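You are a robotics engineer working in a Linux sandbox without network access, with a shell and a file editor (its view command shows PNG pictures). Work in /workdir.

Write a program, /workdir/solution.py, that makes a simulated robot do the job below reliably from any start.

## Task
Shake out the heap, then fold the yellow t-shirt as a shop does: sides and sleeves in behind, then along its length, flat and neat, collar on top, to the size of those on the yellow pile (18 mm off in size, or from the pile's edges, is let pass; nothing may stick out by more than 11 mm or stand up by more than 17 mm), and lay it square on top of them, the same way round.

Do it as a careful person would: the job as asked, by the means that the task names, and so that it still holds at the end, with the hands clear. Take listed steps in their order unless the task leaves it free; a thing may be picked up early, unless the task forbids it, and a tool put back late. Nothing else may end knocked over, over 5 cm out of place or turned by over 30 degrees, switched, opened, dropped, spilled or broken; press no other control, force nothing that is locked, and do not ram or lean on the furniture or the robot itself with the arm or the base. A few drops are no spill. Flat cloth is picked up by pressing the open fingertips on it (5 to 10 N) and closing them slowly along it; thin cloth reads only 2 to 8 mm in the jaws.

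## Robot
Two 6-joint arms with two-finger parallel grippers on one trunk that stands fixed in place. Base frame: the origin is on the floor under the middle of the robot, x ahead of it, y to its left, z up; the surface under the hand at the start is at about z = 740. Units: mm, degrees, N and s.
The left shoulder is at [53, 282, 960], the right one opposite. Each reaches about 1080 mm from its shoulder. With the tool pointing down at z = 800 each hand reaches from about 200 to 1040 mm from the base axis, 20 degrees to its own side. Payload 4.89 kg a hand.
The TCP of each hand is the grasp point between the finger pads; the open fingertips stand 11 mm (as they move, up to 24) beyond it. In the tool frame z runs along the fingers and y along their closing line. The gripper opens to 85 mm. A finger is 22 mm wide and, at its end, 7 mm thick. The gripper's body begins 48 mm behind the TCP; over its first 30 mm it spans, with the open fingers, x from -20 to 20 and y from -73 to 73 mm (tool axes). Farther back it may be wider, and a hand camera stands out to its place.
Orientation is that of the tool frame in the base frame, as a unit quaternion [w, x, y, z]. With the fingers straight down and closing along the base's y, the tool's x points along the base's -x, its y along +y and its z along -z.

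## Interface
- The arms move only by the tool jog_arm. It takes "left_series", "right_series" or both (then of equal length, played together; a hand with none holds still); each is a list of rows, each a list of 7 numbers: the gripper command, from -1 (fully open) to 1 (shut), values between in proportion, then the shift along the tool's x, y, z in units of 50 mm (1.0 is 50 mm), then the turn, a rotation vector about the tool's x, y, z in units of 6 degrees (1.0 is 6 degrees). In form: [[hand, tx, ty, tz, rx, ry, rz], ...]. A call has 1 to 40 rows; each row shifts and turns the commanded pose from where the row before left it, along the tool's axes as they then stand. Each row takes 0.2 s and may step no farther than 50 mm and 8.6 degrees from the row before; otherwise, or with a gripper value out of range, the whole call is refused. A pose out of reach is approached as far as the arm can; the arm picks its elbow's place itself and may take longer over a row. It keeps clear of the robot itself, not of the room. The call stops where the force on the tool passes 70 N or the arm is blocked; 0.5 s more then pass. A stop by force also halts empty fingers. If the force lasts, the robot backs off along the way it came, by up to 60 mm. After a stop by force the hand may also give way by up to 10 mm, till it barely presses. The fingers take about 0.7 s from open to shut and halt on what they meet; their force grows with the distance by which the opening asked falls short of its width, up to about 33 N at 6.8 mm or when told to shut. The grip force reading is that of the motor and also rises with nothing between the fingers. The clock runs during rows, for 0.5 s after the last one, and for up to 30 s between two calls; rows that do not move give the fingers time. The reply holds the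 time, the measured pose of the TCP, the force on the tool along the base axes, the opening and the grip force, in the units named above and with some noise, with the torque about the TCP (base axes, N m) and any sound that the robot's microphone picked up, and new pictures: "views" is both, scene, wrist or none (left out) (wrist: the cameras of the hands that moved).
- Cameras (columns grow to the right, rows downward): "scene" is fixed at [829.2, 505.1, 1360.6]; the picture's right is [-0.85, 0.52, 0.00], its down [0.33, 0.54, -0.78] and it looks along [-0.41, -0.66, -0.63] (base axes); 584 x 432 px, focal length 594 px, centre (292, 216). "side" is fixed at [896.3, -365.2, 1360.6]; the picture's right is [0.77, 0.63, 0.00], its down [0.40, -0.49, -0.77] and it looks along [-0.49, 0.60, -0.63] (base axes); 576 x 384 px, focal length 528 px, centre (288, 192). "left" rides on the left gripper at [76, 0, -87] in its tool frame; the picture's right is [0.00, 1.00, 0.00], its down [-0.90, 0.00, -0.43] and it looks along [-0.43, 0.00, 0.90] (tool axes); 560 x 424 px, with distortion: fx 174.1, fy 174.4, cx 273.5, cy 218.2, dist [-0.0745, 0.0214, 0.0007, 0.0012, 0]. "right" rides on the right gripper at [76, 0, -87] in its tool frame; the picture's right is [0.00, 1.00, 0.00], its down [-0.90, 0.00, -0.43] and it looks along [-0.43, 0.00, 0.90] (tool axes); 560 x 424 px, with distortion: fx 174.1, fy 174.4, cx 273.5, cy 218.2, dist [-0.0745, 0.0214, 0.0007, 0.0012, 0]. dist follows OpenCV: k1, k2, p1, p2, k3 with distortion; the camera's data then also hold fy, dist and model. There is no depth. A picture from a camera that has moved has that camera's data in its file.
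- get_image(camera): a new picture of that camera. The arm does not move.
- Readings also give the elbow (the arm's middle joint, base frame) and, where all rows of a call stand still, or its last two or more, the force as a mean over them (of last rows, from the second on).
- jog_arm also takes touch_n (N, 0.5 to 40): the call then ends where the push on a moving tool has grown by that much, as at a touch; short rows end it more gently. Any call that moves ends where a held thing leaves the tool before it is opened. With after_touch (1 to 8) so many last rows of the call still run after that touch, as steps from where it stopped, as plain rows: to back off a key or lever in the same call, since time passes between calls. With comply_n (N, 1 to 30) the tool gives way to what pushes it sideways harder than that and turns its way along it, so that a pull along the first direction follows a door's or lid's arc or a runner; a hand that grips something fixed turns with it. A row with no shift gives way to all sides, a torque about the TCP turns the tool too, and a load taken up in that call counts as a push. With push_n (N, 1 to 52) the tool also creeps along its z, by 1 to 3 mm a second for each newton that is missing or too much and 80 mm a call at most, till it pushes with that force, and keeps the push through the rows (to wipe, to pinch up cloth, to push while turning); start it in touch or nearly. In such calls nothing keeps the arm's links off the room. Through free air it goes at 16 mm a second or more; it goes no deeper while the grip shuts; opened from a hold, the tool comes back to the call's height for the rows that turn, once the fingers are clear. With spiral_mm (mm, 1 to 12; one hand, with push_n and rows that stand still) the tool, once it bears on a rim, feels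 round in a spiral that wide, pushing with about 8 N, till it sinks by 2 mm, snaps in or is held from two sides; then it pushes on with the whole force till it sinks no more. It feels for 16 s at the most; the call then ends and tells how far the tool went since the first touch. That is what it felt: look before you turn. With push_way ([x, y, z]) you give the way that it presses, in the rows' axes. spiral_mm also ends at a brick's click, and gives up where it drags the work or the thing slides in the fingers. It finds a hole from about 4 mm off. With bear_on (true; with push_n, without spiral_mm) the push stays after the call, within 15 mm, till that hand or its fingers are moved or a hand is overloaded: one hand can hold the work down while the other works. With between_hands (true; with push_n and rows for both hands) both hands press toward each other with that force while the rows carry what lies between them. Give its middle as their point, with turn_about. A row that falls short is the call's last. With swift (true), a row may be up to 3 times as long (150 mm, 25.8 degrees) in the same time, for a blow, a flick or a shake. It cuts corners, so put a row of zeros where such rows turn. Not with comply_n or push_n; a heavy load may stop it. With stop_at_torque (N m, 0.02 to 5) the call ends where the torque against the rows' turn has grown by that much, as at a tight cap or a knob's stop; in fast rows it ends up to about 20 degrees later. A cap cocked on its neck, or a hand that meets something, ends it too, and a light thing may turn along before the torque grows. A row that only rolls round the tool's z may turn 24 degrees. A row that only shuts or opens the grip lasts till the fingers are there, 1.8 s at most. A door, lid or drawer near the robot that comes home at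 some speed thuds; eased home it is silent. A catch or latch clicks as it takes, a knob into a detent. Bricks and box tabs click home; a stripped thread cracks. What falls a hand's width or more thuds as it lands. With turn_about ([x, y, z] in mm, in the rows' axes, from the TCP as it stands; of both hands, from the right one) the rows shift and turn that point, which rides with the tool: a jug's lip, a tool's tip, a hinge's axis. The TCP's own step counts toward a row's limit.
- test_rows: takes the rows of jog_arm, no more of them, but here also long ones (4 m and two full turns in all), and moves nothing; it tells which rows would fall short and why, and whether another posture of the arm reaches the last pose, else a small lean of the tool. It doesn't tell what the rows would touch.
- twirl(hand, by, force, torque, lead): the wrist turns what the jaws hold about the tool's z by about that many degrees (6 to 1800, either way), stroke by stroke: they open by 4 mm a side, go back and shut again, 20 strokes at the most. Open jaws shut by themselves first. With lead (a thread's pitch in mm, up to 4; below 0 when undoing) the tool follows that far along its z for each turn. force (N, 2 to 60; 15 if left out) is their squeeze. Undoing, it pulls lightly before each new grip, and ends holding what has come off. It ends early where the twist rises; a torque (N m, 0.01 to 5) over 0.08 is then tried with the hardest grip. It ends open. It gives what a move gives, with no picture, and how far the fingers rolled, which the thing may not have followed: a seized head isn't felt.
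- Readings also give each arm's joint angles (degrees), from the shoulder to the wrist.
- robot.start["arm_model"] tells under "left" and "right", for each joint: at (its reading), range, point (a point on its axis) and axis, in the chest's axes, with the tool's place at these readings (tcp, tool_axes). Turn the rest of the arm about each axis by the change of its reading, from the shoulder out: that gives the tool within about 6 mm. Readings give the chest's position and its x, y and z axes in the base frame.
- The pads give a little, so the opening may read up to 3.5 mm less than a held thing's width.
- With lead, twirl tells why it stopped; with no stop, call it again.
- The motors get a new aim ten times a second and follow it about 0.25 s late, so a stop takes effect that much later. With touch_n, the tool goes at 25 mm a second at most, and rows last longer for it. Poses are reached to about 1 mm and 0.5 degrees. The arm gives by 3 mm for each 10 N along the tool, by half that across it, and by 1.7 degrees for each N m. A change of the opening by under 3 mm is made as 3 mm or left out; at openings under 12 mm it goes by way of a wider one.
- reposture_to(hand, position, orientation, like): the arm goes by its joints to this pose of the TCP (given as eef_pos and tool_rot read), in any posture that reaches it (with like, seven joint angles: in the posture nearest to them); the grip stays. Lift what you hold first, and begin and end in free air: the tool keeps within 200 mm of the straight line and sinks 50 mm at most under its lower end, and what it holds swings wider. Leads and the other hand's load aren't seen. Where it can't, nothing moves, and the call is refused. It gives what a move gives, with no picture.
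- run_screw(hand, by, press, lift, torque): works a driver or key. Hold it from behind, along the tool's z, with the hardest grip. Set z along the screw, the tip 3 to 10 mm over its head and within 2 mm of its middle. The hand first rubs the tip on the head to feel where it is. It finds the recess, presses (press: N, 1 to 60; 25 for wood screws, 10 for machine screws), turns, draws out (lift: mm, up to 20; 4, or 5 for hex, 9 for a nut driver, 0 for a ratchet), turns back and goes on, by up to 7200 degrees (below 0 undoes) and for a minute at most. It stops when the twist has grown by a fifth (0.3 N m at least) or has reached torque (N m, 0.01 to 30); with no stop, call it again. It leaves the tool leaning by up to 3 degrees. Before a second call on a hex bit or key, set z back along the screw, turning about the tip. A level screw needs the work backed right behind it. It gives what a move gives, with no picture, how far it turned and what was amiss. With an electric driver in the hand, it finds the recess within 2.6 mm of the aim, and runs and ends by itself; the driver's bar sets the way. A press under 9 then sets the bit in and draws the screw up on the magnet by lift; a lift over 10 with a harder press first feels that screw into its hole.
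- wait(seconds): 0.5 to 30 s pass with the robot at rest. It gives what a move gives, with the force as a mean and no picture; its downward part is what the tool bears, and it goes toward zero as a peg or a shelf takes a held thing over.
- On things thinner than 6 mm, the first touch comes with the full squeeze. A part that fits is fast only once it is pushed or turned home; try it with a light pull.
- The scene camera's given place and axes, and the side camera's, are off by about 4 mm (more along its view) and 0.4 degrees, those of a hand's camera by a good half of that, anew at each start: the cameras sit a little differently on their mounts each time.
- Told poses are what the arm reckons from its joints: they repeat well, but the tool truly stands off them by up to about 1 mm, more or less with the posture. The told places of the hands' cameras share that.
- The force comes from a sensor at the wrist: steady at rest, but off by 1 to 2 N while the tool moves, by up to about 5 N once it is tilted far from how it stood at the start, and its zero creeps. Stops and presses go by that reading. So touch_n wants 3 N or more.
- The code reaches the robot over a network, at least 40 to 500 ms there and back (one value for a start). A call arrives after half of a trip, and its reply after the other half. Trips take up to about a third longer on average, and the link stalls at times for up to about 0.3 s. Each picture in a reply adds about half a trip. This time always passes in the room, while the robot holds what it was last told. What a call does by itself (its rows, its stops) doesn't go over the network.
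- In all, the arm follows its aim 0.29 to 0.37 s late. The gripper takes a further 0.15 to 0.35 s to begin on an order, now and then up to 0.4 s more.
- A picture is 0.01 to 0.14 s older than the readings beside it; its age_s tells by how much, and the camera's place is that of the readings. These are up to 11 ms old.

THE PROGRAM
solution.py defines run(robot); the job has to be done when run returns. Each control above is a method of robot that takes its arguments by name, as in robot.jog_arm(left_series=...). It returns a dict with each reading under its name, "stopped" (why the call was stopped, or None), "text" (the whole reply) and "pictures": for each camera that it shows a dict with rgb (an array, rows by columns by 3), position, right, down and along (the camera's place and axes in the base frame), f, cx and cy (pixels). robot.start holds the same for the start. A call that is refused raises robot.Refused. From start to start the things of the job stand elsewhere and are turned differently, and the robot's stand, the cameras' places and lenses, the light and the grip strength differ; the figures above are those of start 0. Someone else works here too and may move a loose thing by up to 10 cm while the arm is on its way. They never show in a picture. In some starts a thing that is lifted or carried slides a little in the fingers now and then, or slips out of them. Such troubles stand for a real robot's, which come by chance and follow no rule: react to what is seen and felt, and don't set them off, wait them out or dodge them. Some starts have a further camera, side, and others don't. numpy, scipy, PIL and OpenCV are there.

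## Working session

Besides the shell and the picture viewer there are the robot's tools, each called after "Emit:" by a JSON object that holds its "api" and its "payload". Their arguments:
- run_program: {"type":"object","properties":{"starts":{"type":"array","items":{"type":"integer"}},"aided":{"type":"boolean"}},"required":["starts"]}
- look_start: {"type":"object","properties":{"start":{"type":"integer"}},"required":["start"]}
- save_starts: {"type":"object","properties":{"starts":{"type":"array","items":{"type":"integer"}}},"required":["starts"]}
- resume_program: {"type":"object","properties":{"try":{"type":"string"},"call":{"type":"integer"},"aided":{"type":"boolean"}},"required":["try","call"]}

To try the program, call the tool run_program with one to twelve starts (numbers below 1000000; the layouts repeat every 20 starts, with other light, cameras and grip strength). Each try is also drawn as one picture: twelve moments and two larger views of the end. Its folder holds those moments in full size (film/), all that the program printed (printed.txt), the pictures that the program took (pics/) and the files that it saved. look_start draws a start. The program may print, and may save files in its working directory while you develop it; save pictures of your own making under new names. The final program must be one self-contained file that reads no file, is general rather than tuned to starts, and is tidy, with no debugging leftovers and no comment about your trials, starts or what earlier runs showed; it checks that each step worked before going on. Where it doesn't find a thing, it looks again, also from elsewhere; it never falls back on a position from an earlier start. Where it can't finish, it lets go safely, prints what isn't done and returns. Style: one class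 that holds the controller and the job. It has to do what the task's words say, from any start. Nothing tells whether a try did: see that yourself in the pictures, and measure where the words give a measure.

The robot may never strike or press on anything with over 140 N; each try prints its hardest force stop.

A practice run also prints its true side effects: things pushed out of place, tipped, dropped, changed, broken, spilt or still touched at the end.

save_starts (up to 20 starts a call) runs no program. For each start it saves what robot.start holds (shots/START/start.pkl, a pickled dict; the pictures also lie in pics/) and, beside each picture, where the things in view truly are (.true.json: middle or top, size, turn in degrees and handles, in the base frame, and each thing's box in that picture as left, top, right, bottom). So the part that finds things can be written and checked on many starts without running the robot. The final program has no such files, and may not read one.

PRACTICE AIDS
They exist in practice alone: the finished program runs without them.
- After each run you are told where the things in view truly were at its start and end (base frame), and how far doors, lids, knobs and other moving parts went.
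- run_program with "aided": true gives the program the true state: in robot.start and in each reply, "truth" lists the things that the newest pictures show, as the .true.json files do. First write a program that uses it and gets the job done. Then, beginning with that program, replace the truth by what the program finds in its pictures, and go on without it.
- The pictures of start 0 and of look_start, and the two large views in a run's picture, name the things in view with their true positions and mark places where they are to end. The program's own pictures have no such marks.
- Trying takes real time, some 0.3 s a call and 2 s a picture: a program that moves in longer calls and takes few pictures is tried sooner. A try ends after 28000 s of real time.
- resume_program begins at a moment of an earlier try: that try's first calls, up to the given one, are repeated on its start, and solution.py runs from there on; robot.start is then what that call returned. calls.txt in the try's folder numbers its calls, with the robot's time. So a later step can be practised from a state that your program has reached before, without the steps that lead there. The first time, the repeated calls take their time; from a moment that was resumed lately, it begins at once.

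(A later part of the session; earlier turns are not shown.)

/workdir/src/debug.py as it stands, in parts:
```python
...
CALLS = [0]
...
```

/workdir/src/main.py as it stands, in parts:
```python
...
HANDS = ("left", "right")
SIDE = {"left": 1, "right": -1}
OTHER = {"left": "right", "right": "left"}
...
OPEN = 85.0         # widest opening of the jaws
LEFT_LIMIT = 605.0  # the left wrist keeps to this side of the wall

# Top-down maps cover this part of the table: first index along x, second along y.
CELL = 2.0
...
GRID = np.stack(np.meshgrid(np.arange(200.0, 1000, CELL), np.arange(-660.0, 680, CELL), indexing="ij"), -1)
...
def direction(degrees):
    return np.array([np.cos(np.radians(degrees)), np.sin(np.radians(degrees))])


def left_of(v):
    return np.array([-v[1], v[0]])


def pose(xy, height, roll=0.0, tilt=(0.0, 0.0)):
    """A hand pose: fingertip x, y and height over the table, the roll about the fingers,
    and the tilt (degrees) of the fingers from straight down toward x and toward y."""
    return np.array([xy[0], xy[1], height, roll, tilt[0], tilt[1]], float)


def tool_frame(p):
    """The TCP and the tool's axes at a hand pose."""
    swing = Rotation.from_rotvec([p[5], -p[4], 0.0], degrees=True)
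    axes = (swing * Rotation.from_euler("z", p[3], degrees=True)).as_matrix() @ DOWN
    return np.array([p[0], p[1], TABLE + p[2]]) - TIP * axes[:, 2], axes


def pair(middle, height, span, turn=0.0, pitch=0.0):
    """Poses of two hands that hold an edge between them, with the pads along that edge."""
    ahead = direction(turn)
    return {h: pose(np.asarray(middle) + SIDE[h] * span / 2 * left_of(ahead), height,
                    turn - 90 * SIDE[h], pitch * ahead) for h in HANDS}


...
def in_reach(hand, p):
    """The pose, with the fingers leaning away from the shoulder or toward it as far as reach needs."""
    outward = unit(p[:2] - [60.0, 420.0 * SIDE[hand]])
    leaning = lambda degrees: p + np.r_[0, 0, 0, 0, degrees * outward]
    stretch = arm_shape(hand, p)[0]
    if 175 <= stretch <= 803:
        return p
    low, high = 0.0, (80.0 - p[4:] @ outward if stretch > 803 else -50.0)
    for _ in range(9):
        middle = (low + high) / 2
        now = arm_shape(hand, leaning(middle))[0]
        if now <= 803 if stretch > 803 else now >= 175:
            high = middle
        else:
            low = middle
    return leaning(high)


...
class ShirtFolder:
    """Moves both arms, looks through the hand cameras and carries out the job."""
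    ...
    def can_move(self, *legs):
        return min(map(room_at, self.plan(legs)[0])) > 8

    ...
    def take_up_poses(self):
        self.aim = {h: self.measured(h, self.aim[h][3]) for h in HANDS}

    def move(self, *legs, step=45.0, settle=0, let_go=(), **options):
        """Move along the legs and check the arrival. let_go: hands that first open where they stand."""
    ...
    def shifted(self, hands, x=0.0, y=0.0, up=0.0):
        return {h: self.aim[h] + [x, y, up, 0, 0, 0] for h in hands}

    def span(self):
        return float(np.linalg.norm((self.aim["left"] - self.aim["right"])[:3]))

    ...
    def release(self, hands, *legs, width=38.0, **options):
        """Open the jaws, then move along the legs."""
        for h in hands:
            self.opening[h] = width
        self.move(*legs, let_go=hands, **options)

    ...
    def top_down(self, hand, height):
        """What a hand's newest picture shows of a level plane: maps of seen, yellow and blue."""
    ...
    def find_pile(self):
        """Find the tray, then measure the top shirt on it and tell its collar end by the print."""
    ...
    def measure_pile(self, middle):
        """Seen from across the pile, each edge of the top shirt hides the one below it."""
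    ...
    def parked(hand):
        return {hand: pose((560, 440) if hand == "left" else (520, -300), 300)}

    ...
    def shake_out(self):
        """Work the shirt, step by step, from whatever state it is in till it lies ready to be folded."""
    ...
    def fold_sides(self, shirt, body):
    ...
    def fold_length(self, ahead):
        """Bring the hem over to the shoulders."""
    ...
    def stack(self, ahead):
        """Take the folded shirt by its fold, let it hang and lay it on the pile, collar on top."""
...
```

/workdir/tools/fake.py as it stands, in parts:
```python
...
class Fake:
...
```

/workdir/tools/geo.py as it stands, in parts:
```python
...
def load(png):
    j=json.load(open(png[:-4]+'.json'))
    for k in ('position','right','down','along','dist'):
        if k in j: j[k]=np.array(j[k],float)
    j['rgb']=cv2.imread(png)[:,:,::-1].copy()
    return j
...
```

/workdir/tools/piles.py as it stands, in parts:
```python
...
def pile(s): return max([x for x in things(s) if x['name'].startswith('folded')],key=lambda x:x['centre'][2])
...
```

```bash
cd /workdir && cat src/main.py | sed -n 420,900p; cat src/debug.py
```

```text
        """Seen from across the pile, each edge of the top shirt hides the one below it."""
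        views = []
        for offset in ((-20, -90), (120, -90), (120, 90), (-20, 90)):
            views += self.look({"right": pose(middle + offset, 190)}, 38.0)
        filled, yellow, blue = self.agreed(views)
        cloth = GRID[yellow & self.tray]
        if len(cloth) < 3000:
            raise RuntimeError("the pile is not in sight")
        hull = cv2.convexHull(np.rint((cloth[:, ::-1] - CORNER[::-1]) / CELL).astype(np.int32))
        top = cv2.fillConvexPoly(np.zeros(filled.shape, np.uint8), hull, 1)
        logo = GRID[blue & (cv2.erode(top, np.ones((9, 9), np.uint8)) > 0)]
        return fit_rectangle(GRID[top > 0], heading(GRID[top > 0].mean(0) - logo.mean(0)))

    @staticmethod
    def find_body(shirt):
        """Where the body of an open shirt fits the outline best: hem, direction to the collar, fit (0 to 1)."""
        across, along = np.meshgrid(np.arange(-216.0, 217, 8), np.arange(-40.0, 441, 8))
        margin = np.minimum(BODY_WIDTH / 2 - abs(across), along)
        inside = margin > 6
        outside = (margin < -6) & (along < ARMPIT - 40)
        rim = inside & (margin < 50) & (along < ARMPIT)
        weight = (0.5 * inside / inside.sum() + 0.5 * rim / rim.sum() - outside / outside.sum()).astype(np.float32)
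        middle = shirt.points.mean(0)
        steps = np.arange(-400.0, 401, 8)
        best = None
        for turn in range(0, 360, 3):
            up = direction(turn)
            patch = sample(shirt.mask, middle + steps[:, None, None] * up + steps[None, :, None] * left_of(up))
            score = cv2.matchTemplate(patch.astype(np.float32), weight, cv2.TM_CCORR)
            row, column = np.unravel_index(score.argmax(), score.shape)
            if best is None or score.max() > best.fit:
                hem = middle + (steps[row] + 40) * up + (steps[column] + 216) * left_of(up)
                best = SimpleNamespace(fit=float(score.max()), hem=hem, up=up)
        best.corners = []
        for side in (1, -1):
            near = shirt.points[np.linalg.norm(shirt.points - best.hem - side * 150 * left_of(best.up), axis=1) < 150]
            best.corners.append(outermost(near if len(near) else shirt.points,
                                          unit(side * left_of(best.up) - best.up), 3.0))
        best.face_up = shirt.blue.sum() * CELL**2 > 1500
        return best

    # ---- shaking out ----

    def pair_spots(self, left, right, shirt):
        """Where the hands pinch to lift two points of the outline."""
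        turn = heading(left - right) - 90
        turn = (turn + 180) % 360 - 180
        spots = {}
        for h, point in zip(HANDS, (left, right)):
            around = shirt.points[np.linalg.norm(shirt.points - point, axis=1) < 50]
            spots[h] = pose(point + 22 * unit(around.mean(0) - point), 0, turn - 90 * SIDE[h])
        return spots

    def can_pinch(self, spots, aside=None):
        upright = all(np.linalg.norm(in_reach(h, p)[4:] - p[4:]) < 14 for h, p in spots.items())
        turnable = all(-195 < SIDE[h] * p[3] < 110 for h, p in spots.items())
        above, down = self.approach(spots)
        return upright and turnable and self.can_move({**(aside or {}), **above}, down)

    def tip_spot(self, hand, shirt, way):
        """Where a hand pinches the end of the cloth that lies farthest along a direction."""
        roll = (heading(way) + 90 + 40 * SIDE[hand]) % 180 - 90 - 40 * SIDE[hand]
        return {hand: pose(outermost(shirt.points, way) - 15 * way, 0, roll)}

    @staticmethod
    def parked(hand):
        return {hand: pose((560, 440) if hand == "left" else (520, -300), 300)}

    def trail(self, hand):
        """Shake the shirt by one hand and draw it out; the other hand takes its far end, which is a corner."""
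        other = OTHER[hand]
        end = np.array([890.0, 380.0 if hand == "left" else -60.0])
        roll = self.aim[hand][3]
        self.move({**self.shifted([hand], up=160), **self.parked(other)}, {hand: pose((450, 120), 590, roll)})
        self.shake([hand])
        self.move({hand: pose((335, 120), 555, roll)}, {hand: pose(end, 30, roll)})
        shirt = self.shirt_in(self.look({other: pose((560, 130 + 40 * SIDE[other]), 300)}))
        if not shirt:
            raise RuntimeError("the shirt is not in sight")
        far = shirt.points[np.linalg.norm(shirt.points - end, axis=1).argmax()]
        self.pinch(self.tip_spot(other, shirt, unit(far - end)), width=46)

    def take_by_far_corners(self, shirt):
        """Whatever state the shirt is in, get two corners that lie far apart and lay it out by them."""
        middle = shirt.points.mean(0)
        ways = sorted((direction(a) for a in range(0, 360, 20)), key=lambda w: -((shirt.points - middle) @ w).max())
        choices = ((h, self.tip_spot(h, shirt, way)) for way in ways for h in HANDS)
        hand, spots = next(((h, s) for h, s in choices if self.can_pinch(s, self.parked(OTHER[h]))), (None, None))
        if not hand:
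            raise RuntimeError("the shirt is out of reach")
        self.pinch(spots, width=46, aside=self.parked(OTHER[hand]))
        self.trail(hand)
        self.release([hand], self.shifted([hand], up=120))
        self.trail(OTHER[hand])
        self.lift_pair(380, slack=110)
        self.lay(340, 770)
        return self.aim["left"][:2] - [12, 0], self.aim["right"][:2] - [12, 0]

    def lift_pair(self, height, slack=0.0):
        """Lift what both hands hold till it hangs in front of the robot."""
        span = self.span()
        middle = (self.aim["left"] + self.aim["right"])[:2] / 2
        turn = heading(self.aim["left"] - self.aim["right"]) - 90
        turn = (turn + 180) % 360 - 180
        goal = np.array([470.0, self.lane])
        self.move(self.shifted(HANDS, up=70),
                  *[pair(middle + share * (goal - middle), 70 + share**0.6 * (height - 70), span, turn * (1 - share))
                    for share in (0.33, 0.67, 1.0)])
        if slack:
            self.stretch(min(slack, 540 - span))

    def take_by_side(self, shirt, ends):
        """From a shirt laid out by far corners, take the corner that trails and its neighbour."""
        tip = outermost(shirt.points, np.array([-1.0, 0.0]))
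        ends = [outermost(shirt.points[np.linalg.norm(shirt.points - e, axis=1) < 120], unit([0.5, SIDE[h]]))
                for h, e in zip(HANDS, ends)]
        on_left = np.linalg.norm(ends[0] - tip) < np.linalg.norm(ends[1] - tip)
        spots = self.pair_spots(*((ends[0], tip) if on_left else (tip, ends[1])), shirt)
        if not self.can_pinch(spots):
            raise RuntimeError("the corners are out of reach")
        self.pinch(spots)
        self.lift_pair(550, slack=70)
        self.lay(500, 830)

    def take_by_hem(self, shirt, body):
        """Lift the shirt by the corners of its hem and lay it out face down, collar toward the robot."""
        left, right = body.corners if body.face_up else body.corners[::-1]
        spots = self.pair_spots(left, right, shirt)
        if self.can_pinch(spots):
            self.pinch(spots)
        else:
            spots = self.pair_spots(right, left, shirt)
            if not self.can_pinch(spots):
                raise RuntimeError("the hem is out of reach")
            self.pinch(spots)
            self.swap_hands()
        self.lift_pair(530, slack=50 if self.span() < BODY_WIDTH - 50 else 0)
        self.lay(465, 822)

    def swap_hands(self):
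        """Put the held edge down pointing away from the robot, and take it up the other way round."""
        span = self.span()
        turn = heading(self.aim["left"] - self.aim["right"]) - 90
        turn = (turn + 180) % 360 - 180
        goal = 90.0 if turn > 0 else -90.0
        middle = (self.aim["left"] + self.aim["right"])[:2] / 2
        over, down = np.array([590.0, 200.0]), np.array([590.0, 30.0])
        self.move(self.shifted(HANDS, up=70),
                  *[pair(middle + share * (over - middle), 70 + share * 200, span, turn + share * (goal - turn))
                    for share in (0.33, 0.67, 1.0)],
                  pair(down + [0, 50], 40, span, goal), pair(down, 8, span, goal))
        self.release(HANDS, self.shifted(HANDS, y=-10, up=140))
        self.move(pair((590, 60), 200, 380))
        self.pinch(pair(down, 0, span, -goal))

    def lies_ready(self, shirt, body):
        """Face down and flat, with the collar toward the robot, where the hands can fold it."""
        length = np.ptp(shirt.points @ body.up)
        placed = body.up[0] < -0.97 and abs(body.hem[0] - 835) < 45 and abs(body.hem[1] - self.lane) < 50
        hem = np.linalg.norm(body.corners[0] - body.corners[1])
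        return placed and not body.face_up and body.fit > 0.9 and length > BODY_LENGTH - 25 and hem > BODY_WIDTH - 30

    def shake_out(self):
        """Work the shirt, step by step, from whatever state it is in till it lies ready to be folded."""
        ends = None
        for _ in range(12):
            shirt = self.find_shirt()
            body = self.find_body(shirt)
            if self.lies_ready(shirt, body):
                return shirt, body
            if body.fit > 0.68:
                self.take_by_hem(shirt, body)
                ends = None
            elif ends:
                self.take_by_side(shirt, ends)
                ends = None
            else:
                ends = self.take_by_far_corners(shirt)
        raise RuntimeError("the shirt would not lie flat")

    # ---- folding ----

    def fold_over(self, goals, tilt, height):
        """Carry the pinched edge in an arch to the goals, turning with it, and let go."""
        starts = {h: self.aim[h] for h in goals}
        legs = []
        for angle in np.linspace(0, np.pi, 9)[1:]:
            leg = {}
            for h, goal in goals.items():
                way = goal - starts[h][:2]
                up = 0.39 * np.linalg.norm(way) * np.sin(angle) + height * min(1, 2 * angle / np.pi)
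                leg[h] = pose(starts[h][:2] + way * (1 - np.cos(angle)) / 2, up, starts[h][3],
                              -unit(way) * tilt * angle / np.pi)
            legs.append(leg)
        self.move(*legs, step=35)
        back = {h: unit(goals[h] - starts[h][:2]) for h in goals}
        self.release(list(goals), {h: self.aim[h] + np.r_[22 * back[h], 22, 0, 0, 0] for h in goals},
                     {h: pose(goals[h] + 35 * back[h], 110, starts[h][3]) for h in goals}, width=26, step=30)

    def fold_edge(self, edge, outward, line, beyond):
        """With the left hand, fold a point of a side edge in over a line (its offset along outward)."""
        roll = (heading(outward) - 90 + 90) % 180 - 90
        self.pinch({"left": pose(edge - 14 * outward, 0, roll)}, width=32, sweep={"left": -outward},
                   aside=self.parked("right"))
        held = self.aim["left"][:2]
        self.fold_over({"left": held - outward * (2 * (held @ outward - line) + beyond)}, 50, 20)

    def fold_side(self, shirt, ahead, hem, side, line):
        """Fold one sleeve in, then the side below it."""
        outward = side * left_of(ahead)
        from_hem = hem - shirt.points @ ahead
        sleeve = outermost(shirt.points[(from_hem > ARMPIT + 35) & (from_hem < ARMPIT + 115)], outward, 8.0)
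        self.fold_edge(sleeve, outward, side * line, 18)
        shirt = self.find_shirt()
        corner = edges(shirt.points, ahead, hem - 45, hem - 15)[int(side > 0)]
        self.fold_edge((hem - 26) * ahead + corner * left_of(ahead), outward, side * line, 2)

    def fold_sides(self, shirt, body):
        ahead = -body.up
        for _ in range(2):
            hem = (shirt.points @ ahead).max()
            near, far = edges(shirt.points, ahead, hem - 230, hem - 150), edges(shirt.points, ahead, hem - 100, hem - 20)
            ahead = direction(heading(ahead) + np.degrees((far - near).mean() / 130))
        across = shirt.points @ left_of(ahead)
        hem = -edges(shirt.points, left_of(ahead), np.median(across) - 150, np.median(across) + 150)[0]
        middle = edges(shirt.points, ahead, hem - 230, hem - 20).mean()
        self.fold_side(shirt, ahead, hem, 1, middle + self.pile.width / 2)
        self.fold_side(self.find_shirt(), ahead, hem, -1, middle - self.pile.width / 2)
        return ahead

    def pinch_end(self, ahead, ends, bite, tilt=0.0):
        """Pinch the far end of the folded shirt at two places (hand: point on that end)."""
        width = bite + 6
        self.pinch({h: pose(ends[h] - (bite - width / 2) * ahead, 0, heading(ahead) - 90 * SIDE[h], -tilt * ahead)
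                    for h in HANDS}, width=width, sweep={h: -ahead for h in HANDS})

    def far_end(self, shirt, ahead, inset):
        """Two points on the far end of the outline, this far in from its sides."""
        end = (shirt.points @ ahead).max()
        right, left = edges(shirt.points, ahead, end - 60, end - 25)
        points = {}
        for h, across in (("left", left - inset), ("right", right + inset)):
            along = -edges(shirt.points, left_of(ahead), across - 10, across + 10)[0]
            points[h] = along * ahead + across * left_of(ahead)
        return points

    def fold_length(self, ahead):
        """Bring the hem over to the shoulders."""
        shirt = self.find_shirt()
        collar = np.percentile(shirt.points @ ahead, 0.1)
        middle = edges(shirt.points, ahead, collar + 50, collar + 200).mean()
        self.pinch_end(ahead, self.far_end(shirt, ahead, 26), 32)
        held = {h: self.aim[h][:2] for h in HANDS}
        along = 2 * (collar + self.pile.length) - np.mean([p @ ahead for p in held.values()])
        self.fold_over({h: along * ahead + (middle + SIDE[h] * self.span() / 2) * left_of(ahead) for h in HANDS}, 15, 24)

    # ---- stacking ----

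    def stack(self, ahead):
        """Take the folded shirt by its fold, let it hang and lay it on the pile, collar on top."""
        shirt = self.find_shirt(x=560, height=260)
        packet = fit_rectangle(shirt.points, heading(ahead))
        ahead = direction(packet.turn)
        self.pinch_end(ahead, self.far_end(shirt, ahead, 27), 36, tilt=6)
        span = self.span()
        held = (self.aim["left"] + self.aim["right"])[:2] / 2
        off_middle = (held - packet.middle) @ left_of(ahead)
        self.move(*[pair(held - back * ahead, up, span, packet.turn) for back, up in ((10, 55), (90, 185), (100, 300))],
                  step=35)
        pile, way = self.pile, direction(self.pile.turn)
        over = lambda along, up, pitch: pair(pile.middle + along * way + off_middle * left_of(way), up, span,
                                             pile.turn, pitch)
        end = 24 - packet.length / 2
        self.move(over(end + 225, 300, 15), step=40, settle=2)
        self.move(over(end + 212, 255, 15), over(end + 160, 203, 15), over(end + 50, 98, 20), over(end, 60, 25), step=25)
        self.release(HANDS, over(end - 25, 90, 25), over(end - 30, 150, 0), step=25)

    # ---- the job ----

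    def work(self):
        self.find_pile()
        shirt, body = self.shake_out()
        ahead = self.fold_sides(shirt, body)
        self.fold_length(ahead)
        self.stack(ahead)
        self.move(self.parked("left"))
        self.measure_pile(self.pile.middle)


def run(robot):
    ShirtFolder(robot).work()


# ======== development only ========
import functools, time, traceback, pickle
T0 = time.time()
def _truth(self):
    for t in self.state.get("truth") or []:
        if t["name"] == "yellow t-shirt":
            return {k: t[k] for k in ("own_corners", "neck", "top_z", "lies_open")}
def _fmt(v):
    if isinstance(v, SimpleNamespace):
        return {k: _fmt(x) for k, x in vars(v).items() if not (isinstance(x, np.ndarray) and x.size > 12)}
    if isinstance(v, np.ndarray): return v.round(2 if abs(v).max() <= 1 else 0).tolist() if v.size < 13 else "arr"
    if isinstance(v, (float, np.floating)): return round(float(v), 2)
    if isinstance(v, (list, tuple)): return [_fmt(x) for x in v]
    if isinstance(v, dict): return {k: _fmt(x) for k, x in v.items()}
    return v if not isinstance(v, np.bool_) else bool(v)
CALLS = [0]
def _wrap(name, before=True, after=True, truth=False):
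    f = ShirtFolder.__dict__[name]
    static = isinstance(f, staticmethod)
    g = f.__func__ if static else f
    def w(self, *a, **k):
        if before: print(f"[{time.time()-T0:5.0f} t={self.state['t']:.0f} c{CALLS[0]}] > {name}", _fmt([x for x in a if not isinstance(x, SimpleNamespace)]), flush=True)
        r = g(*a, **k) if static else g(self, *a, **k)
        if after: print(f"[{time.time()-T0:5.0f} t={self.state['t']:.0f} c{CALLS[0]}] < {name}", _fmt(r), "w", self.state["left_width"], self.state["right_width"],
                        "aim", _fmt(self.aim["left"][:3]), _fmt(self.aim["right"][:3]), _truth(self) if truth else "", flush=True)
        return r
    setattr(ShirtFolder, name, w)
_jog = ShirtFolder.jog
def jog(self, series, **o):
    CALLS[0] += 1
    try:
        _jog(self, series, **o)
    finally:
        if self.state["stopped"] or "out of reach" in self.state["text"]:
            print("   STOP c%d" % CALLS[0], self.state["stopped"], [l for l in self.state["text"].split("\n") if "reach" in l], self.state["left_wrist_force"], self.state["right_wrist_force"], flush=True)
ShirtFolder.jog = jog
for n in ("take_by_far_corners", "take_by_side", "take_by_hem", "swap_hands", "trail", "fold_sides", "fold_edge", "fold_length", "stack"):
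    if hasattr(ShirtFolder, n): _wrap(n, after=False)
for n in ("pinch", "stretch", "find_body", "measure_pile", "lies_ready"):
    _wrap(n, before=False)
_wrap("find_shirt", before=False, truth=True)
```

```bash
cd /workdir && cat tools/dry.py tools/fake.py; cat tools/kin.py | head -80; cat tools/show.py tools/last.sh; cat tools/piles.py
```

```text
import sys,time; sys.path.insert(0,'/workdir/tools')
from fake import *
import main as M
from main import *
HALF=np.array([(177,0),(177,280),(205,270),(260,350),(150,435),(60,482),(0,468)],float)
def poly(P,blue=False):
    m=np.zeros(GRID.shape[:2],np.uint8); cv2.fillPoly(m,[np.rint((np.array(P,float)-CORNER)[:,::-1]/CELL).astype(np.int32)],1); m=m>0
    return SimpleNamespace(mask=m,points=GRID[m],blue=m&blue)
def flat(hem,turn,blue=False,half=HALF):
    P=np.r_[half,half[::-1]*[-1,1]]; up=direction(turn)
    return poly(np.array(hem)+P[:,1:]*up+P[:,:1]*left_of(up),blue)
f=ShirtFolder(Fake(10)); 
om=ShirtFolder.move
def mv(self,*legs,**k):
    path,_=self.plan(legs); r=min(map(room_at,path))
    if r<12: print('  room %.0f'%r,[ {h:p.round().tolist() for h,p in l.items()} for l in legs][-1])
    om(self,*legs,**k)
ShirtFolder.move=mv
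ShirtFolder.look=lambda self,goals,height=6,via=(): (self.move(*via,goals),[])[1]
cur=[None]
ShirtFolder.shirt_in=lambda self,v: cur[0]
def step(name,fn):
    t=f.robot.t; c=time.process_time(); print('==',name)
    try: r=fn()
    except RuntimeError as e: print('  ERR',e); r=None
    print('   %.0f s, cpu %.1f'%(f.robot.t-t,time.process_time()-c)); f.holding=set(); return r
if __name__=='__main__':
  for lane in (185,230):
    f.lane=lane
    heap=poly([(511,206),(571,55),(718,72),(637,240)]); cur[0]=poly([(380,130),(880,100),(600,250)]); f.find_shirt()
    ends=step('far',lambda:f.take_by_far_corners(heap))
    for s in (1,-1):
        cur[0]=poly([(780,lane+260),(780,lane-260),(440,lane+s*90)]); f.find_shirt()
        step('side %d'%s,lambda:f.take_by_side(cur[0],[np.array([770,lane+250]),np.array([770,lane-250])]))
    for hem,turn in (((660,lane+165),-90),((660,lane-165),90),((835,lane),180)):
        for blue in (False,True):
            cur[0]=flat(hem,turn,blue); f.find_shirt(); b=f.find_body(cur[0]); print(round(b.fit,2),b.hem.round(),heading(b.up),b.face_up,f.lies_ready(cur[0],b))
            step(f'hem {turn} {blue}',lambda:f.take_by_hem(cur[0],b))
    f.pile=SimpleNamespace(middle=np.array([598,-388.]),turn=-12,length=244,width=215)
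    cur[0]=flat((835,lane),180); f.find_shirt(); step('sides',lambda:f.fold_sides(cur[0],f.find_body(cur[0])))
    cur[0]=poly([(355,lane-107),(835,lane-107),(835,lane+107),(355,lane+107)]); step('length',lambda:f.fold_length(direction(0)))
    cur[0]=poly([(355,lane-107),(600,lane-107),(600,lane+107),(355,lane+107)])
    from piles import pile
    for s in (16,0,1,2,4,8,11,19):
        p=pile(s); f.pile.middle=np.array(p['centre'][:2]); f.pile.turn=p['yaw']+90
        step('stack %d'%s,lambda:f.stack(direction(0)))
"""Kinematic stand-in for the robot: checks rows, reach and joint limits, draws a given outline."""
import sys,pickle; sys.path.insert(0,'/workdir/tools'); sys.path.insert(0,'/workdir/src')
import numpy as np, kin
from scipy.spatial.transform import Rotation as Rot
class Fake:
    class Refused(Exception): pass
    def __init__(s,start=0,verbose=True):
        s.start=pickle.load(open(f'/workdir/shots/{start}/start.pkl','rb')); s.st=dict(s.start); s.t=0; s.verbose=verbose
        s.q={h:np.array(s.start[h+'_joint angles'])[kin.IDX] for h in ('left','right')}
    def jog_arm(s,**k):
        for h in ('left','right'):
            rows=k.get(h+'_series')
            if rows is None: continue
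            assert 1<=len(rows)<=40
            p=np.array(s.st[h+'_eef_pos'],float); w,x,y,z=s.st[h+'_tool_rot']; R=Rot.from_quat([x,y,z,w]).as_matrix(); m=3 if k.get('swift') else 1
            worst=0;jump=0
            for r in rows:
                r=np.array(r,float); assert abs(r[0])<=1 and np.linalg.norm(r[1:4])<=m and np.linalg.norm(r[4:])*6<=8.6*m,r
                p=p+R@r[1:4]*50; R=R@Rot.from_rotvec(r[4:]*6,degrees=True).as_matrix()
                q,e=kin.ik(h,p,R,s.q[h]); worst=max(worst,e); jump=max(jump,abs(q-s.q[h]).max()); s.q[h]=q
            if worst>2 or jump>25*m: print('  !!',h,'ik err %.0f jump %.0f'%(worst,jump),p.round(),s.q[h].round())
            x,y,z,w=Rot.from_matrix(R).as_quat(); s.st[h+'_eef_pos']=p.tolist(); s.st[h+'_tool_rot']=[w,x,y,z]
            s.st[h+'_width']=max(3,(1-rows[-1][0])*42.5); n=len(rows)
        s.t+=n*0.2+1.0; s.st['t']=s.t; s.st['stopped']=None
        return dict(s.st)
import numpy as np, pickle
from scipy.spatial.transform import Rotation as Rot
S=pickle.load(open('/workdir/shots/0/start.pkl','rb'))
M=S['arm_model']; CH=np.array([0,0,960.])
IDX=[0,1,3,4,5,6]
def rot(axis,deg): return Rot.from_euler(axis,deg,degrees=True).as_matrix()
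DOWN=np.diag([-1.,1,-1])
def tool(yaw=0,pitch=0,roll=0): return rot('z',yaw)@rot('y',-pitch)@rot('z',roll)@DOWN
def q0(h): return np.array(M[h]['at'])[IDX]
def fk(h,q):
    m=M[h]; R=np.eye(3); t=np.zeros(3); pts=[];axs=[]
    for k,i in enumerate(IDX):
        a=np.array(m['axis'][i]); p=np.array(m['point'][i])
        pts.append(R@p+t+CH); axs.append(R@a)
        r=Rot.from_rotvec(a/np.linalg.norm(a)*np.radians(q[k]-m['at'][i])).as_matrix()
        t=R@(p-r@p)+t; R=R@r
    return R@np.array(m['tcp'])+t+CH, R@np.array(m['tool_axes']).T, np.array(pts), np.array(axs)
def ik(h,p,Rt,q):
    q=q.copy(); rng=np.array(M[h]['range'])[IDX]
    for it in range(60):
        P,R,pts,axs=fk(h,q)
        e=np.r_[p-P,200*Rot.from_matrix(Rt@R.T).as_rotvec()]
        if np.linalg.norm(e)<0.2: break
        J=np.vstack([np.cross(axs,P-pts).T,200*axs.T])
        dq=np.degrees(np.linalg.solve(J.T@J+100*np.eye(6),J.T@e))
        dq*=min(1,15/np.abs(dq).max())
        q=np.clip(q+dq,rng[:,0],rng[:,1])
    return q,np.linalg.norm(e)
def follow(h,ways,q=None,verbose=True):
    q=q0(h) if q is None else q
    for p,Rt in ways:
        P,R,_,_=fk(h,q); w=Rot.from_matrix(R.T@Rt).as_rotvec(); p=np.array(p,float)
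        n=int(max(np.linalg.norm(p-P)/50,np.degrees(np.linalg.norm(w))/8))+1; worst=0; mx=0
        for k in range(1,n+1):
            q2,e=ik(h,P+(p-P)*k/n,R@Rot.from_rotvec(w*k/n).as_matrix(),q); mx=max(mx,np.abs(q2-q).max()); q=q2; worst=max(worst,e)
        if verbose: print(h,p,'q',q.round(0),'err %.0f worst %.0f maxstep %.0f'%(e,worst,mx),'pts',fk(h,q)[2][2:].round(0).tolist())
    return q,e

def links(h,p,R):
    """closed form: returns stretch, elbow, wrist1, wrist2, wrist3, q5"""
    s=1 if h=='left' else -1
    base=np.array([60,420*s,960.])
    W=np.asarray(p,float)-242*R[:,2]
    d=(W-base)[:2]; r=np.linalg.norm(d)
    a=np.arctan2(d[1],d[0])+s*np.arcsin(min(133/r,1))
    e=np.array([np.cos(a),np.sin(a),0]); n=np.array([-np.sin(a),np.cos(a),0])
    ax=np.cross(R[:,2],n); sn=np.linalg.norm(ax); ax/=sn
    w2=W-100*ax; w1=w2+s*127*n
    u,v=(w1-base)@e,w1[2]-base[2]; D=np.hypot(u,v)
    c=np.clip((425**2+D*D-392**2)/(2*425*D),-1,1); t=np.arctan2(v,u)+np.arccos(c)
    el=base+425*(np.cos(t)*e+np.array([0,0,np.sin(t)]))
    return D,el,w1,w2,W,np.degrees(np.arcsin(sn))
import sys,glob; sys.path.insert(0,'/workdir/tools')
from geo import *; from mont import mont
# usage: show.py out cols width  items...   item: path or path@ortho[:z]
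ims=[];l=[]
B=dict(x0=300,x1=950,y0=-220,y1=520,res=1.0)
for a in sys.argv[4:]:
    if '@' in a:
        f,o=a.split('@'); o=[float(v) for v in o.split(',')] if o else []
        b=dict(B); z=o[0] if o else 742
        if len(o)>=5: b=dict(x0=o[1],x1=o[2],y0=o[3],y1=o[4],res=(o[4]-o[3])/700)
        ims.append(grid(ortho(load(f),z=z,**b),**b)[:,:,::-1].copy())
    else: f=a; ims.append(cv2.imread(f))
    l.append(f.replace('runs/','').replace('pics/',''))
mont(ims,sys.argv[1],int(sys.argv[2]),int(sys.argv[3]),l)
#!/bin/bash
# usage: last.sh cols width spec...   spec: cam:index[@ortho]  (index python style)
cd /workdir; R=${RUN:-$(ls -d runs/* | tail -1)}; P=$R/pics; cols=$1; w=$2; shift 2
args=$(python3 - "$P" "$@" <<'P'
import sys,glob
P=sys.argv[1]
for s in sys.argv[2:]:
    o=''
    if '@' in s: s,o=s.split('@'); o='@'+o
    c,i=s.split(':')
    try: print(sorted(glob.glob(f'{P}/*_{c}.png'))[int(i)]+o)
    except IndexError: pass
P
)
python3 tools/show.py tmp/m.png $cols $w $args; date
import sys; sys.path.insert(0,'/workdir/tools')
from kin import *
import json,glob
def things(s):
    allt=[]
    for f in glob.glob(f'/workdir/shots/{s}/pics/*.true.json'):
        t=json.load(open(f)); allt+= t if isinstance(t,list) else t['things']
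    return allt
def pile(s): return max([x for x in things(s) if x['name'].startswith('folded')],key=lambda x:x['centre'][2])
if __name__=='__main__':
  for s in range(20):
    p=pile(s); a=np.radians(p['yaw']+90); A=np.array([np.cos(a),np.sin(a)]); B=np.array([-A[1],A[0]])
    q=np.array(p['centre'][:2])+92*A+78*B
    d=q-[60,420]; az=np.degrees(np.arctan2(d[1],d[0]))
    t1=next(t for t in range(0,80,2) if links('left',np.r_[q,815],tool(az,t))[0]<808)
    t2=next((t for t in range(0,80,2) if links('left',np.r_[q,815],tool(np.degrees(a),t))[0]<808),99)
    t3=next((t for t in range(0,80,2) if links('left',np.r_[q,815],tool(np.degrees(a)-90,t))[0]<808),99)
    print(s,p['centre'],p['yaw']+90,q.round(),round(np.hypot(*d)),'radial tilt',t1,'fwd',t2,'side',t3)
```

```bash
cd /workdir && python3 tools/piles.py; python3 -c "
import pickle,numpy as np
S=pickle.load(open('shots/0/start.pkl','rb'))
for h in ('left','right'): print(h,S['arm_model'][h]['range'],S['arm_model'][h]['at'])
"; python3 tools/dry.py 2>&1 | head -120
```

```text
0 [453.0, -319.0, 775.0] -12.0 [ 559. -262.] 845 radial tilt 0 fwd 0 side 0
1 [464.0, -292.0, 775.0] -24.0 [ 580. -258.] 854 radial tilt 0 fwd 0 side 0
2 [607.0, -213.0, 775.0] -20.0 [ 720. -171.] 886 radial tilt 0 fwd 0 side 0
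3 [592.0, -295.0, 775.0] -21.0 [ 706. -255.] 934 radial tilt 6 fwd 6 side 14
4 [564.0, -412.0, 775.0] 7.0 [ 646. -323.] 946 radial tilt 10 fwd 18 side 10
5 [536.0, -289.0, 775.0] 10.0 [ 613. -196.] 828 radial tilt 0 fwd 0 side 0
6 [562.0, -319.0, 775.0] 21.0 [ 620. -213.] 845 radial tilt 0 fwd 0 side 0
7 [487.0, -304.0, 775.0] -15.0 [ 596. -252.] 860 radial tilt 0 fwd 0 side 0
8 [561.0, -363.0, 775.0] 25.0 [ 611. -253.] 870 radial tilt 0 fwd 0 side 0
9 [512.0, -320.0, 775.0] -12.0 [ 618. -263.] 882 radial tilt 0 fwd 0 side 0
10 [588.0, -332.0, 775.0] 20.0 [ 648. -227.] 874 radial tilt 0 fwd 0 side 0
11 [436.0, -336.0, 775.0] 16.0 [ 503. -236.] 791 radial tilt 0 fwd 0 side 0
12 [509.0, -353.0, 775.0] 13.0 [ 581. -256.] 854 radial tilt 0 fwd 0 side 0
13 [562.0, -200.0, 775.0] -8.0 [ 664. -136.] 821 radial tilt 0 fwd 0 side 0
14 [555.0, -209.0, 775.0] -23.0 [ 670. -173.] 851 radial tilt 0 fwd 0 side 0
15 [457.0, -290.0, 775.0] 2.0 [ 546. -209.] 795 radial tilt 0 fwd 0 side 0
16 [598.0, -388.0, 775.0] -12.0 [ 704. -331.] 989 radial tilt 20 fwd 26 side 34
17 [465.0, -268.0, 775.0] 7.0 [ 547. -179.] 772 radial tilt 0 fwd 0 side 0
18 [517.0, -237.0, 775.0] 10.0 [ 594. -144.] 777 radial tilt 0 fwd 0 side 0
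19 [618.0, -325.0, 775.0] -12.0 [ 724. -268.] 956 radial tilt 12 fwd 14 side 20
left [[-170.0, 170.0], [-95.0, 112.0], [0.0, 0.0], [2.0, 164.0], [-66.0, 273.0], [-170.0, 170.0], [-175.0, 175.0]] [2.97, 3.95, 0.0, 110.17, 114.12, 90.0, 2.99]
right [[-170.0, 170.0], [-95.0, 112.0], [0.0, 0.0], [2.0, 164.0], [-66.0, 273.0], [-170.0, 170.0], [-175.0, 175.0]] [12.26, 14.08, 0.0, 93.85, 107.97, 89.98, 12.22]
== far
   63 s, cpu 1.1
== side 1
   23 s, cpu 0.4
== side -1
   23 s, cpu 0.4
1.0 [660. 352.] -90.00000000000001 False False
== hem -90 False
  !! left ik err 30 jump 8 [819. 333. 772.] [  -4.   50.   74.  124.   90. -175.]
  !! left ik err 30 jump 0 [820. 333. 772.] [  -4.   50.   74.  124.   90. -175.]
  !! left ik err 30 jump 5 [749.  30. 772.] [  20.   54.   67.  120.   90. -160.]
   38 s, cpu 0.8
1.0 [660. 352.] -90.00000000000001 True False
== hem -90 True
  !! left ik err 30 jump 8 [819. 333. 772.] [  -4.   50.   74.  124.   90. -175.]
  !! left ik err 30 jump 0 [820. 333. 772.] [  -4.   50.   74.  124.   90. -175.]
  !! left ik err 30 jump 8 [ 470.  344. 1294.] [ -8.  -9.  75.  67.  90. -98.]
   22 s, cpu 0.6
1.0 [660.  19.] 90.0 False False
== hem 90 False
   23 s, cpu 0.4
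1.0 [660.  19.] 90.0 True False
== hem 90 True
   22 s, cpu 0.4
1.0 [837. 185.] 180.0 False True
== hem 180 False
   20 s, cpu 0.3
1.0 [837. 185.] 180.0 True False
== hem 180 True
   37 s, cpu 0.6
== sides
   59 s, cpu 1.0
== length
   17 s, cpu 0.3
== stack 16
   24 s, cpu 0.4
== stack 0
   24 s, cpu 0.4
== stack 1
   24 s, cpu 0.4
== stack 2
   24 s, cpu 0.3
== stack 4
   25 s, cpu 0.4
== stack 8
  room 4 {'left': [437.0, -331.0, 60.0, -65.0, 23.0, 11.0], 'right': [506.0, -478.0, 60.0, 115.0, 23.0, 11.0]}
  room -2 {'left': [410.0, -344.0, 150.0, -65.0, 0.0, 0.0], 'right': [478.0, -491.0, 150.0, 115.0, 0.0, 0.0]}
   25 s, cpu 0.3
== stack 11
  room -34 {'left': [319.0, -285.0, 60.0, -74.0, 24.0, 7.0], 'right': [363.0, -441.0, 60.0, 106.0, 24.0, 7.0]}
  ERR there is no room for the next move
   18 s, cpu 0.3
== stack 19
   25 s, cpu 0.4
== far
   64 s, cpu 1.1
== side 1
   23 s, cpu 0.4
== side -1
   23 s, cpu 0.4
1.0 [660. 405.] -90.00000000000001 False False
== hem -90 False
  !! left ik err 42 jump 8 [819. 379. 772.] [  -7.   50.   75.  124.   90. -175.]
  !! left ik err 42 jump 0 [820. 379. 772.] [  -7.   50.   74.  124.   90. -175.]
  !! left ik err 42 jump 5 [749.  30. 772.] [  20.   54.   67.  120.   90. -160.]
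   39 s, cpu 1.0
1.0 [660. 405.] -90.00000000000001 True False
== hem -90 True
  !! left ik err 42 jump 8 [819. 379. 772.] [  -7.   50.   75.  124.   90. -175.]
  !! left ik err 42 jump 0 [820. 379. 772.] [  -7.   50.   74.  124.   90. -175.]
  !! left ik err 42 jump 7 [ 470.  389. 1294.] [ -15.  -10.   76.   66.   90. -105.]
   22 s, cpu 0.7
1.0 [660.  55.] 90.0 False False
== hem 90 False
   23 s, cpu 0.4
1.0 [660.  55.] 90.0 True False
== hem 90 True
   22 s, cpu 0.5
1.0 [837. 230.] 180.0 False True
== hem 180 False
   20 s, cpu 0.4
1.0 [837. 230.] 180.0 True False
== hem 180 True
   38 s, cpu 0.7
== sides
   60 s, cpu 1.0
== length
   17 s, cpu 0.5
== stack 16
   25 s, cpu 0.5
== stack 0
   25 s, cpu 0.5
== stack 1
   25 s, cpu 0.4
== stack 2
   25 s, cpu 0.4
== stack 4
   25 s, cpu 0.5
== stack 8
  room 3 {'left': [437.0, -332.0, 60.0, -65.0, 23.0, 11.0], 'right': [505.0, -477.0, 60.0, 115.0, 23.0, 11.0]}
  room -4 {'left': [410.0, -345.0, 150.0, -65.0, 0.0, 0.0], 'right': [478.0, -490.0, 150.0, 115.0, 0.0, 0.0]}
   25 s, cpu 0.4
== stack 11
  room -33 {'left': [319.0, -286.0, 60.0, -74.0, 24.0, 7.0], 'right': [363.0, -440.0, 60.0, 106.0, 24.0, 7.0]}
  ERR there is no room for the next move
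   18 s, cpu 0.3
== stack 19
   25 s, cpu 0.4
```

```bash
cd /workdir && python3 - <<'E'
import re
s=open('src/main.py').read()
s=s.replace('''    """The pose, with the fingers leaning away from the shoulder or toward it as far as reach needs."""
    outward''','''    """The pose, with the fingers leaning away from the shoulder or toward it as far as reach needs."""
    p = np.r_[p[:3], np.clip(p[3], -MOST_ROLL, MOST_ROLL), p[4:]]
    outward''')
s=s.replace('''LEFT_LIMIT = 605.0  # the left wrist keeps to this side of the wall
''','''LEFT_LIMIT = 605.0  # the left wrist keeps to this side of the wall
MOST_ROLL = 160.0   # the last joint turns no farther
''')
s=s.replace('''def pair(middle, height, span, turn=0.0, pitch=0.0):
    """Poses of two hands that hold an edge between them, with the pads along that edge."""
    ahead = direction(turn)
    return {h: pose(np.asarray(middle) + SIDE[h] * span / 2 * left_of(ahead), height,
                    turn - 90 * SIDE[h], pitch * ahead) for h in HANDS}
''','''def pair(middle, height, span, turn=0.0, pitch=0.0, lean=0.0):
    """Poses of two hands that hold an edge between them, with the pads along that edge.
    Both pitch ahead; the left one may also lean its wrist out of the right arm's way."""
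    ahead = direction(turn)
    return {h: pose(np.asarray(middle) + SIDE[h] * span / 2 * left_of(ahead), height, turn - 90 * SIDE[h],
                    pitch * ahead - (h == "left") * lean * left_of(ahead)) for h in HANDS}
''')
old=s[s.index('        over = lambda along, up, pitch'):s.index('    # ---- the job ----')]
new='''        end = 24 - packet.length / 2
        steps = ((225, 300, 0.6), (212, 255, 0.6), (160, 203, 0.6), (50, 98, 0.8), (0, 60, 1), (-25, 90, 1), (-30, 150, 0.5))
        for pitch, lean in ((25, 0), (25, 15), (18, 25), (10, 25), (0, 25)):
            legs = [pair(pile.middle + (end + along) * way + off_middle * left_of(way), up, span, pile.turn,
                         share * pitch, lean) for along, up, share in steps]
            if self.can_move(*legs):
                break
        self.move(legs[0], step=40, settle=2)
        self.move(*legs[1:5], step=25)
        self.release(HANDS, *legs[5:], step=25)

'''
s=s.replace(old,new)
old=s[s.index('    def work(self):'):s.index('def run(robot):')]
new='''    def let_go(self):
        """Put down what is still held, on the clear part of the table, and raise the open hands."""
        self.take_up_poses()
        held = [h for h in self.holding if self.state[h + "_width"] >= 0.6]
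        self.holding = set()
        empty = [h for h in HANDS if h not in held]
        if empty:
            self.release(empty, {h: self.aim[h] + [0, 0, max(0, 130 - self.aim[h][2]), 0, 0, 0] for h in empty})
        if len(held) == 2:
            self.move(pair((520, self.lane), max(self.aim["left"][2], 200), self.span()),
                      pair((740, self.lane), 40, self.span()))
        elif held:
            hand = held[0]
            self.move({**self.parked(OTHER[hand]), hand: pose((520, 160), max(self.aim[hand][2], 300), self.aim[hand][3])},
                      {hand: pose((740, 200), 40, self.aim[hand][3])})
        if held:
            self.release(held, self.shifted(held, up=120))

    def attempt(self):
        if not self.pile:
            self.find_pile()
        shirt, body = self.shake_out()
        ahead = self.fold_sides(shirt, body)
        self.fold_length(ahead)
        self.stack(ahead)
        self.move(self.parked("left"))
        self.measure_pile(self.pile.middle)

    def work(self):
        """Do the job; after a setback let go safely and begin again from how the shirt then lies."""
        for _ in range(6):
            try:
                return self.attempt()
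            except (RuntimeError, self.robot.Refused) as setback:
                print(f"Setback: {setback}.")
            try:
                self.let_go()
            except (RuntimeError, self.robot.Refused) as setback:
                print(f"Setback while letting go: {setback}.")
        print("Not done: the shirt does not lie folded on the pile.")


'''
s=s.replace(old,new)
open('src/main.py','w').write(s)
d=open('src/debug.py').read()
d=d.replace('''    CALLS[0] += 1
''','''    CALLS[0] += 1
    if self.state["t"] > CAP: raise TimeoutError("dev cap")
''').replace('CALLS = [0]','CALLS = [0]\nCAP = 330')
d+='''
def run(robot):
    try:
        ShirtFolder(robot).work()
    except TimeoutError as e:
        print("CAP", e)
    except Exception:
        traceback.print_exc()
'''
open('src/debug.py','w').write(d)
E
python3 tools/dry.py 2>&1 | grep -v "^   [0-9]* s" | head -70
```

```text
== far
== side 1
== side -1
1.0 [660. 352.] -90.00000000000001 False False
== hem -90 False
1.0 [660. 352.] -90.00000000000001 True False
== hem -90 True
1.0 [660.  19.] 90.0 False False
== hem 90 False
1.0 [660.  19.] 90.0 True False
== hem 90 True
1.0 [837. 185.] 180.0 False True
== hem 180 False
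1.0 [837. 185.] 180.0 True False
== hem 180 True
== sides
== length
== stack 16
== stack 0
== stack 1
== stack 2
== stack 4
== stack 8
== stack 11
== stack 19
== far
== side 1
== side -1
1.0 [660. 405.] -90.00000000000001 False False
== hem -90 False
1.0 [660. 405.] -90.00000000000001 True False
== hem -90 True
1.0 [660.  55.] 90.0 False False
== hem 90 False
1.0 [660.  55.] 90.0 True False
== hem 90 True
1.0 [837. 230.] 180.0 False True
== hem 180 False
1.0 [837. 230.] 180.0 True False
== hem 180 True
== sides
== length
== stack 16
== stack 0
== stack 1
== stack 2
== stack 4
== stack 8
== stack 11
== stack 19
```

```bash
cd /workdir && cat src/main.py src/debug.py > solution.py && cat > tmp/t1.py <<'E'
import sys; sys.path.insert(0,'/workdir/tools')
from fake import *
from main import *
ims=[]
for s in (0,5,11):
    f=ShirtFolder(Fake(s))
    print(f.state['pictures']['left'].keys())
    vs=[f.top_down(h,14) for h in HANDS]
    for v in vs:
        im=np.zeros(GRID.shape[:2]+(3,),np.uint8); im[v[0]]=80; im[v[1]]=(0,255,255); im[v[2]]=(255,0,0); ims.append(im[::-1,::-1])
    print(f.wood)
cv2.imwrite('tmp/m.png',np.vstack([np.hstack(ims[i:i+2]) for i in (0,2,4)]))
E
python3 tmp/t1.py
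```

```text
dict_keys(['position', 'right', 'down', 'along', 'f', 'cx', 'cy', 'fy', 'dist', 'model', 'age_s', 'rgb'])
{'left': (np.float32(0.072696924), np.float32(0.5495178)), 'right': (np.float32(0.09534124), np.float32(0.4611377))}
dict_keys(['position', 'right', 'down', 'along', 'f', 'cx', 'cy', 'fy', 'dist', 'model', 'age_s', 'rgb'])
{'left': (np.float32(0.08931351), np.float32(0.46569985)), 'right': (np.float32(0.08233644), np.float32(0.4425566))}
dict_keys(['position', 'right', 'down', 'along', 'f', 'cx', 'cy', 'fy', 'dist', 'model', 'age_s', 'rgb'])
{'left': (np.float32(0.09428629), np.float32(0.4789191)), 'right': (np.float32(0.10510567), np.float32(0.5074835))}
```

View /workdir/tmp/m.png

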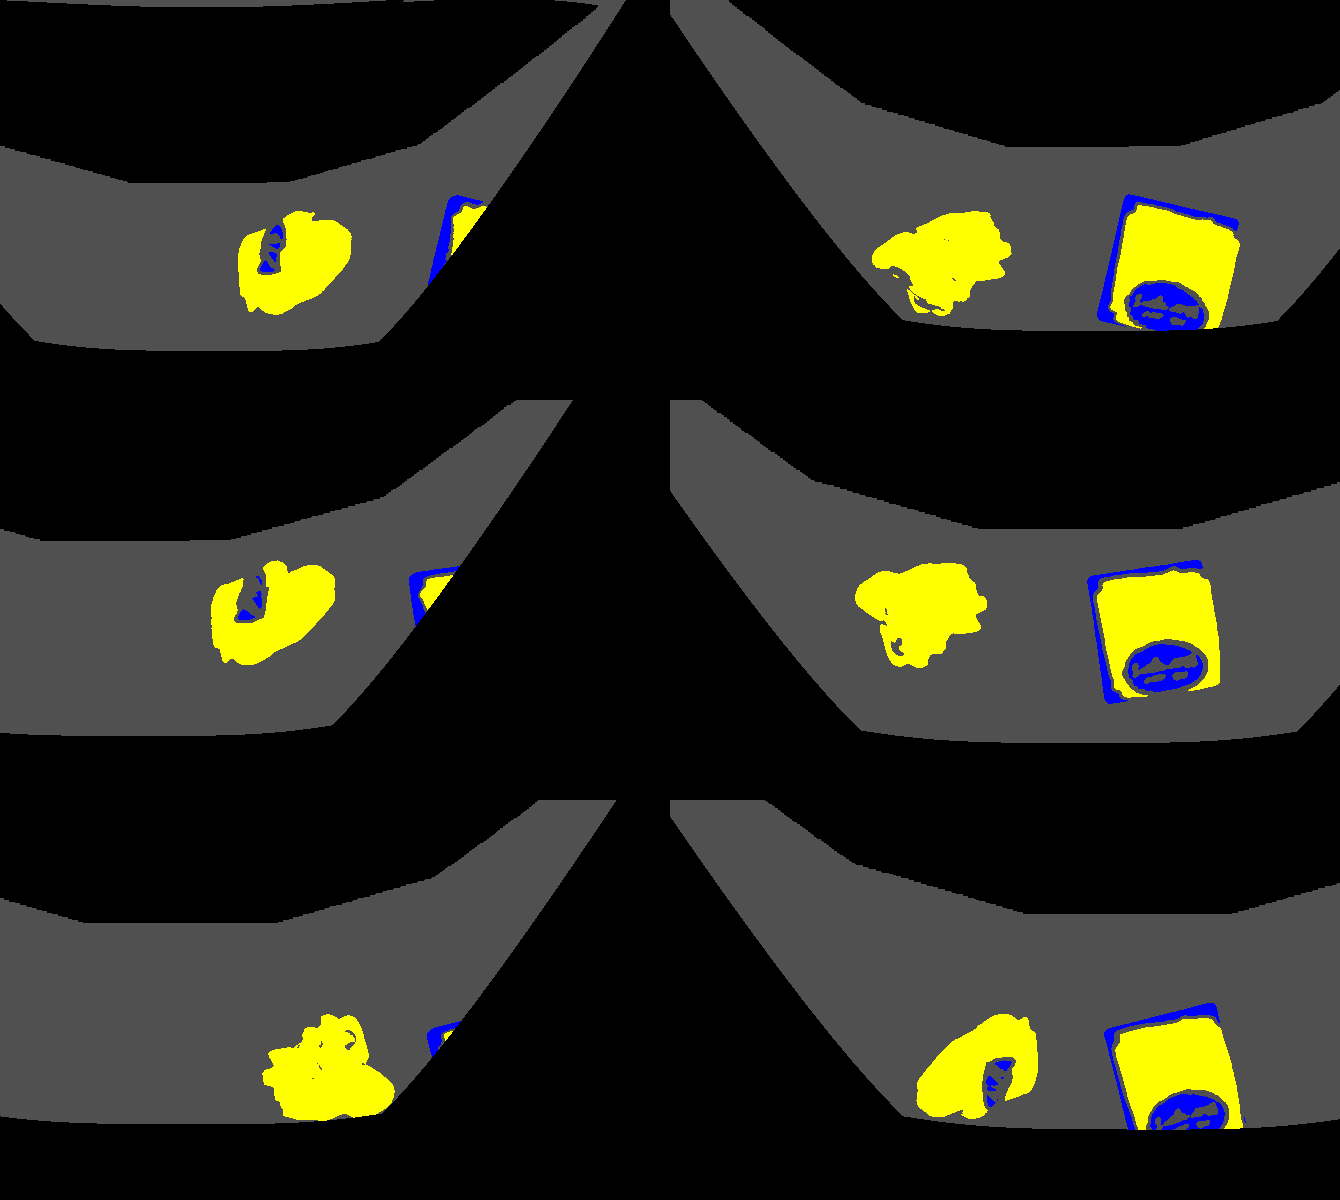

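```bash
cd /workdir && cat > tmp/t2.py <<'E'
import sys; sys.path.insert(0,'/workdir/tools')
from fake import *
from main import *
def cover(f,h,p,w,height=6):
    tcp,axes=tool_frame(p); cam=dict(f.robot.start['pictures'][h])
    cam['position']=tcp+axes@[76,0,-87]; cam['right']=axes@[0,1,0]; cam['down']=axes@[-.9026,0,-.4305]; cam['along']=axes@[-.4305,0,.9026]
    x,y,z,q=Rotation.from_matrix(axes).as_quat()
    f.state=dict(f.state); f.state['pictures']={h:cam}; f.state[h+'_eef_pos']=tcp; f.state[h+'_tool_rot']=[q,x,y,z]; f.state[h+'_width']=w
    return f.top_down(h,height)[0]
f=ShirtFolder(Fake(0))
ims=[]
for x,hh,tilt,w in ((640,360,0,38),(640,360,0,85),(700,360,10,38),(680,360,20,38)):
    im=np.zeros(GRID.shape[:2]+(3,),np.uint8)
    for k,h in enumerate(HANDS):
        im[cover(f,h,pose((x,200+140*SIDE[h]),hh,0,(tilt,0)),w),k+1]=160
    for xx in (350,835): im[int((xx-200)/2),:]=255
    for yy in (-60,460): im[:,int((yy+660)/2)]=255
    ims.append(im[::-1,::-1])
cv2.imwrite('tmp/m.png',np.vstack([np.hstack(ims[i:i+2]) for i in (0,2)]))
E
python3 tmp/t2.py; ls runs/017_start10/pics | head -30; grep -n "def look" -A14 dev/base.py
```

```text
131_left.json
131_left.png
131_right.json
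131_right.png
131_scene.json
131_scene.png
134_right.json
134_right.png
135_right.json
135_right.png
135_scene.json
135_scene.png
136_right.json
136_right.png
136_scene.json
136_scene.png
137_right.json
137_right.png
137_scene.json
137_scene.png
138_right.json
138_right.png
138_scene.json
138_scene.png
141_right.json
141_right.png
141_scene.json
141_scene.png
185:def look(b, c=180):
186-    b.go(left=([600, c + 130, 1100], tool(), -1), right=([600, c - 130, 1100], tool(), -1), views="both"); b.log("look"); print(b.truth())
```

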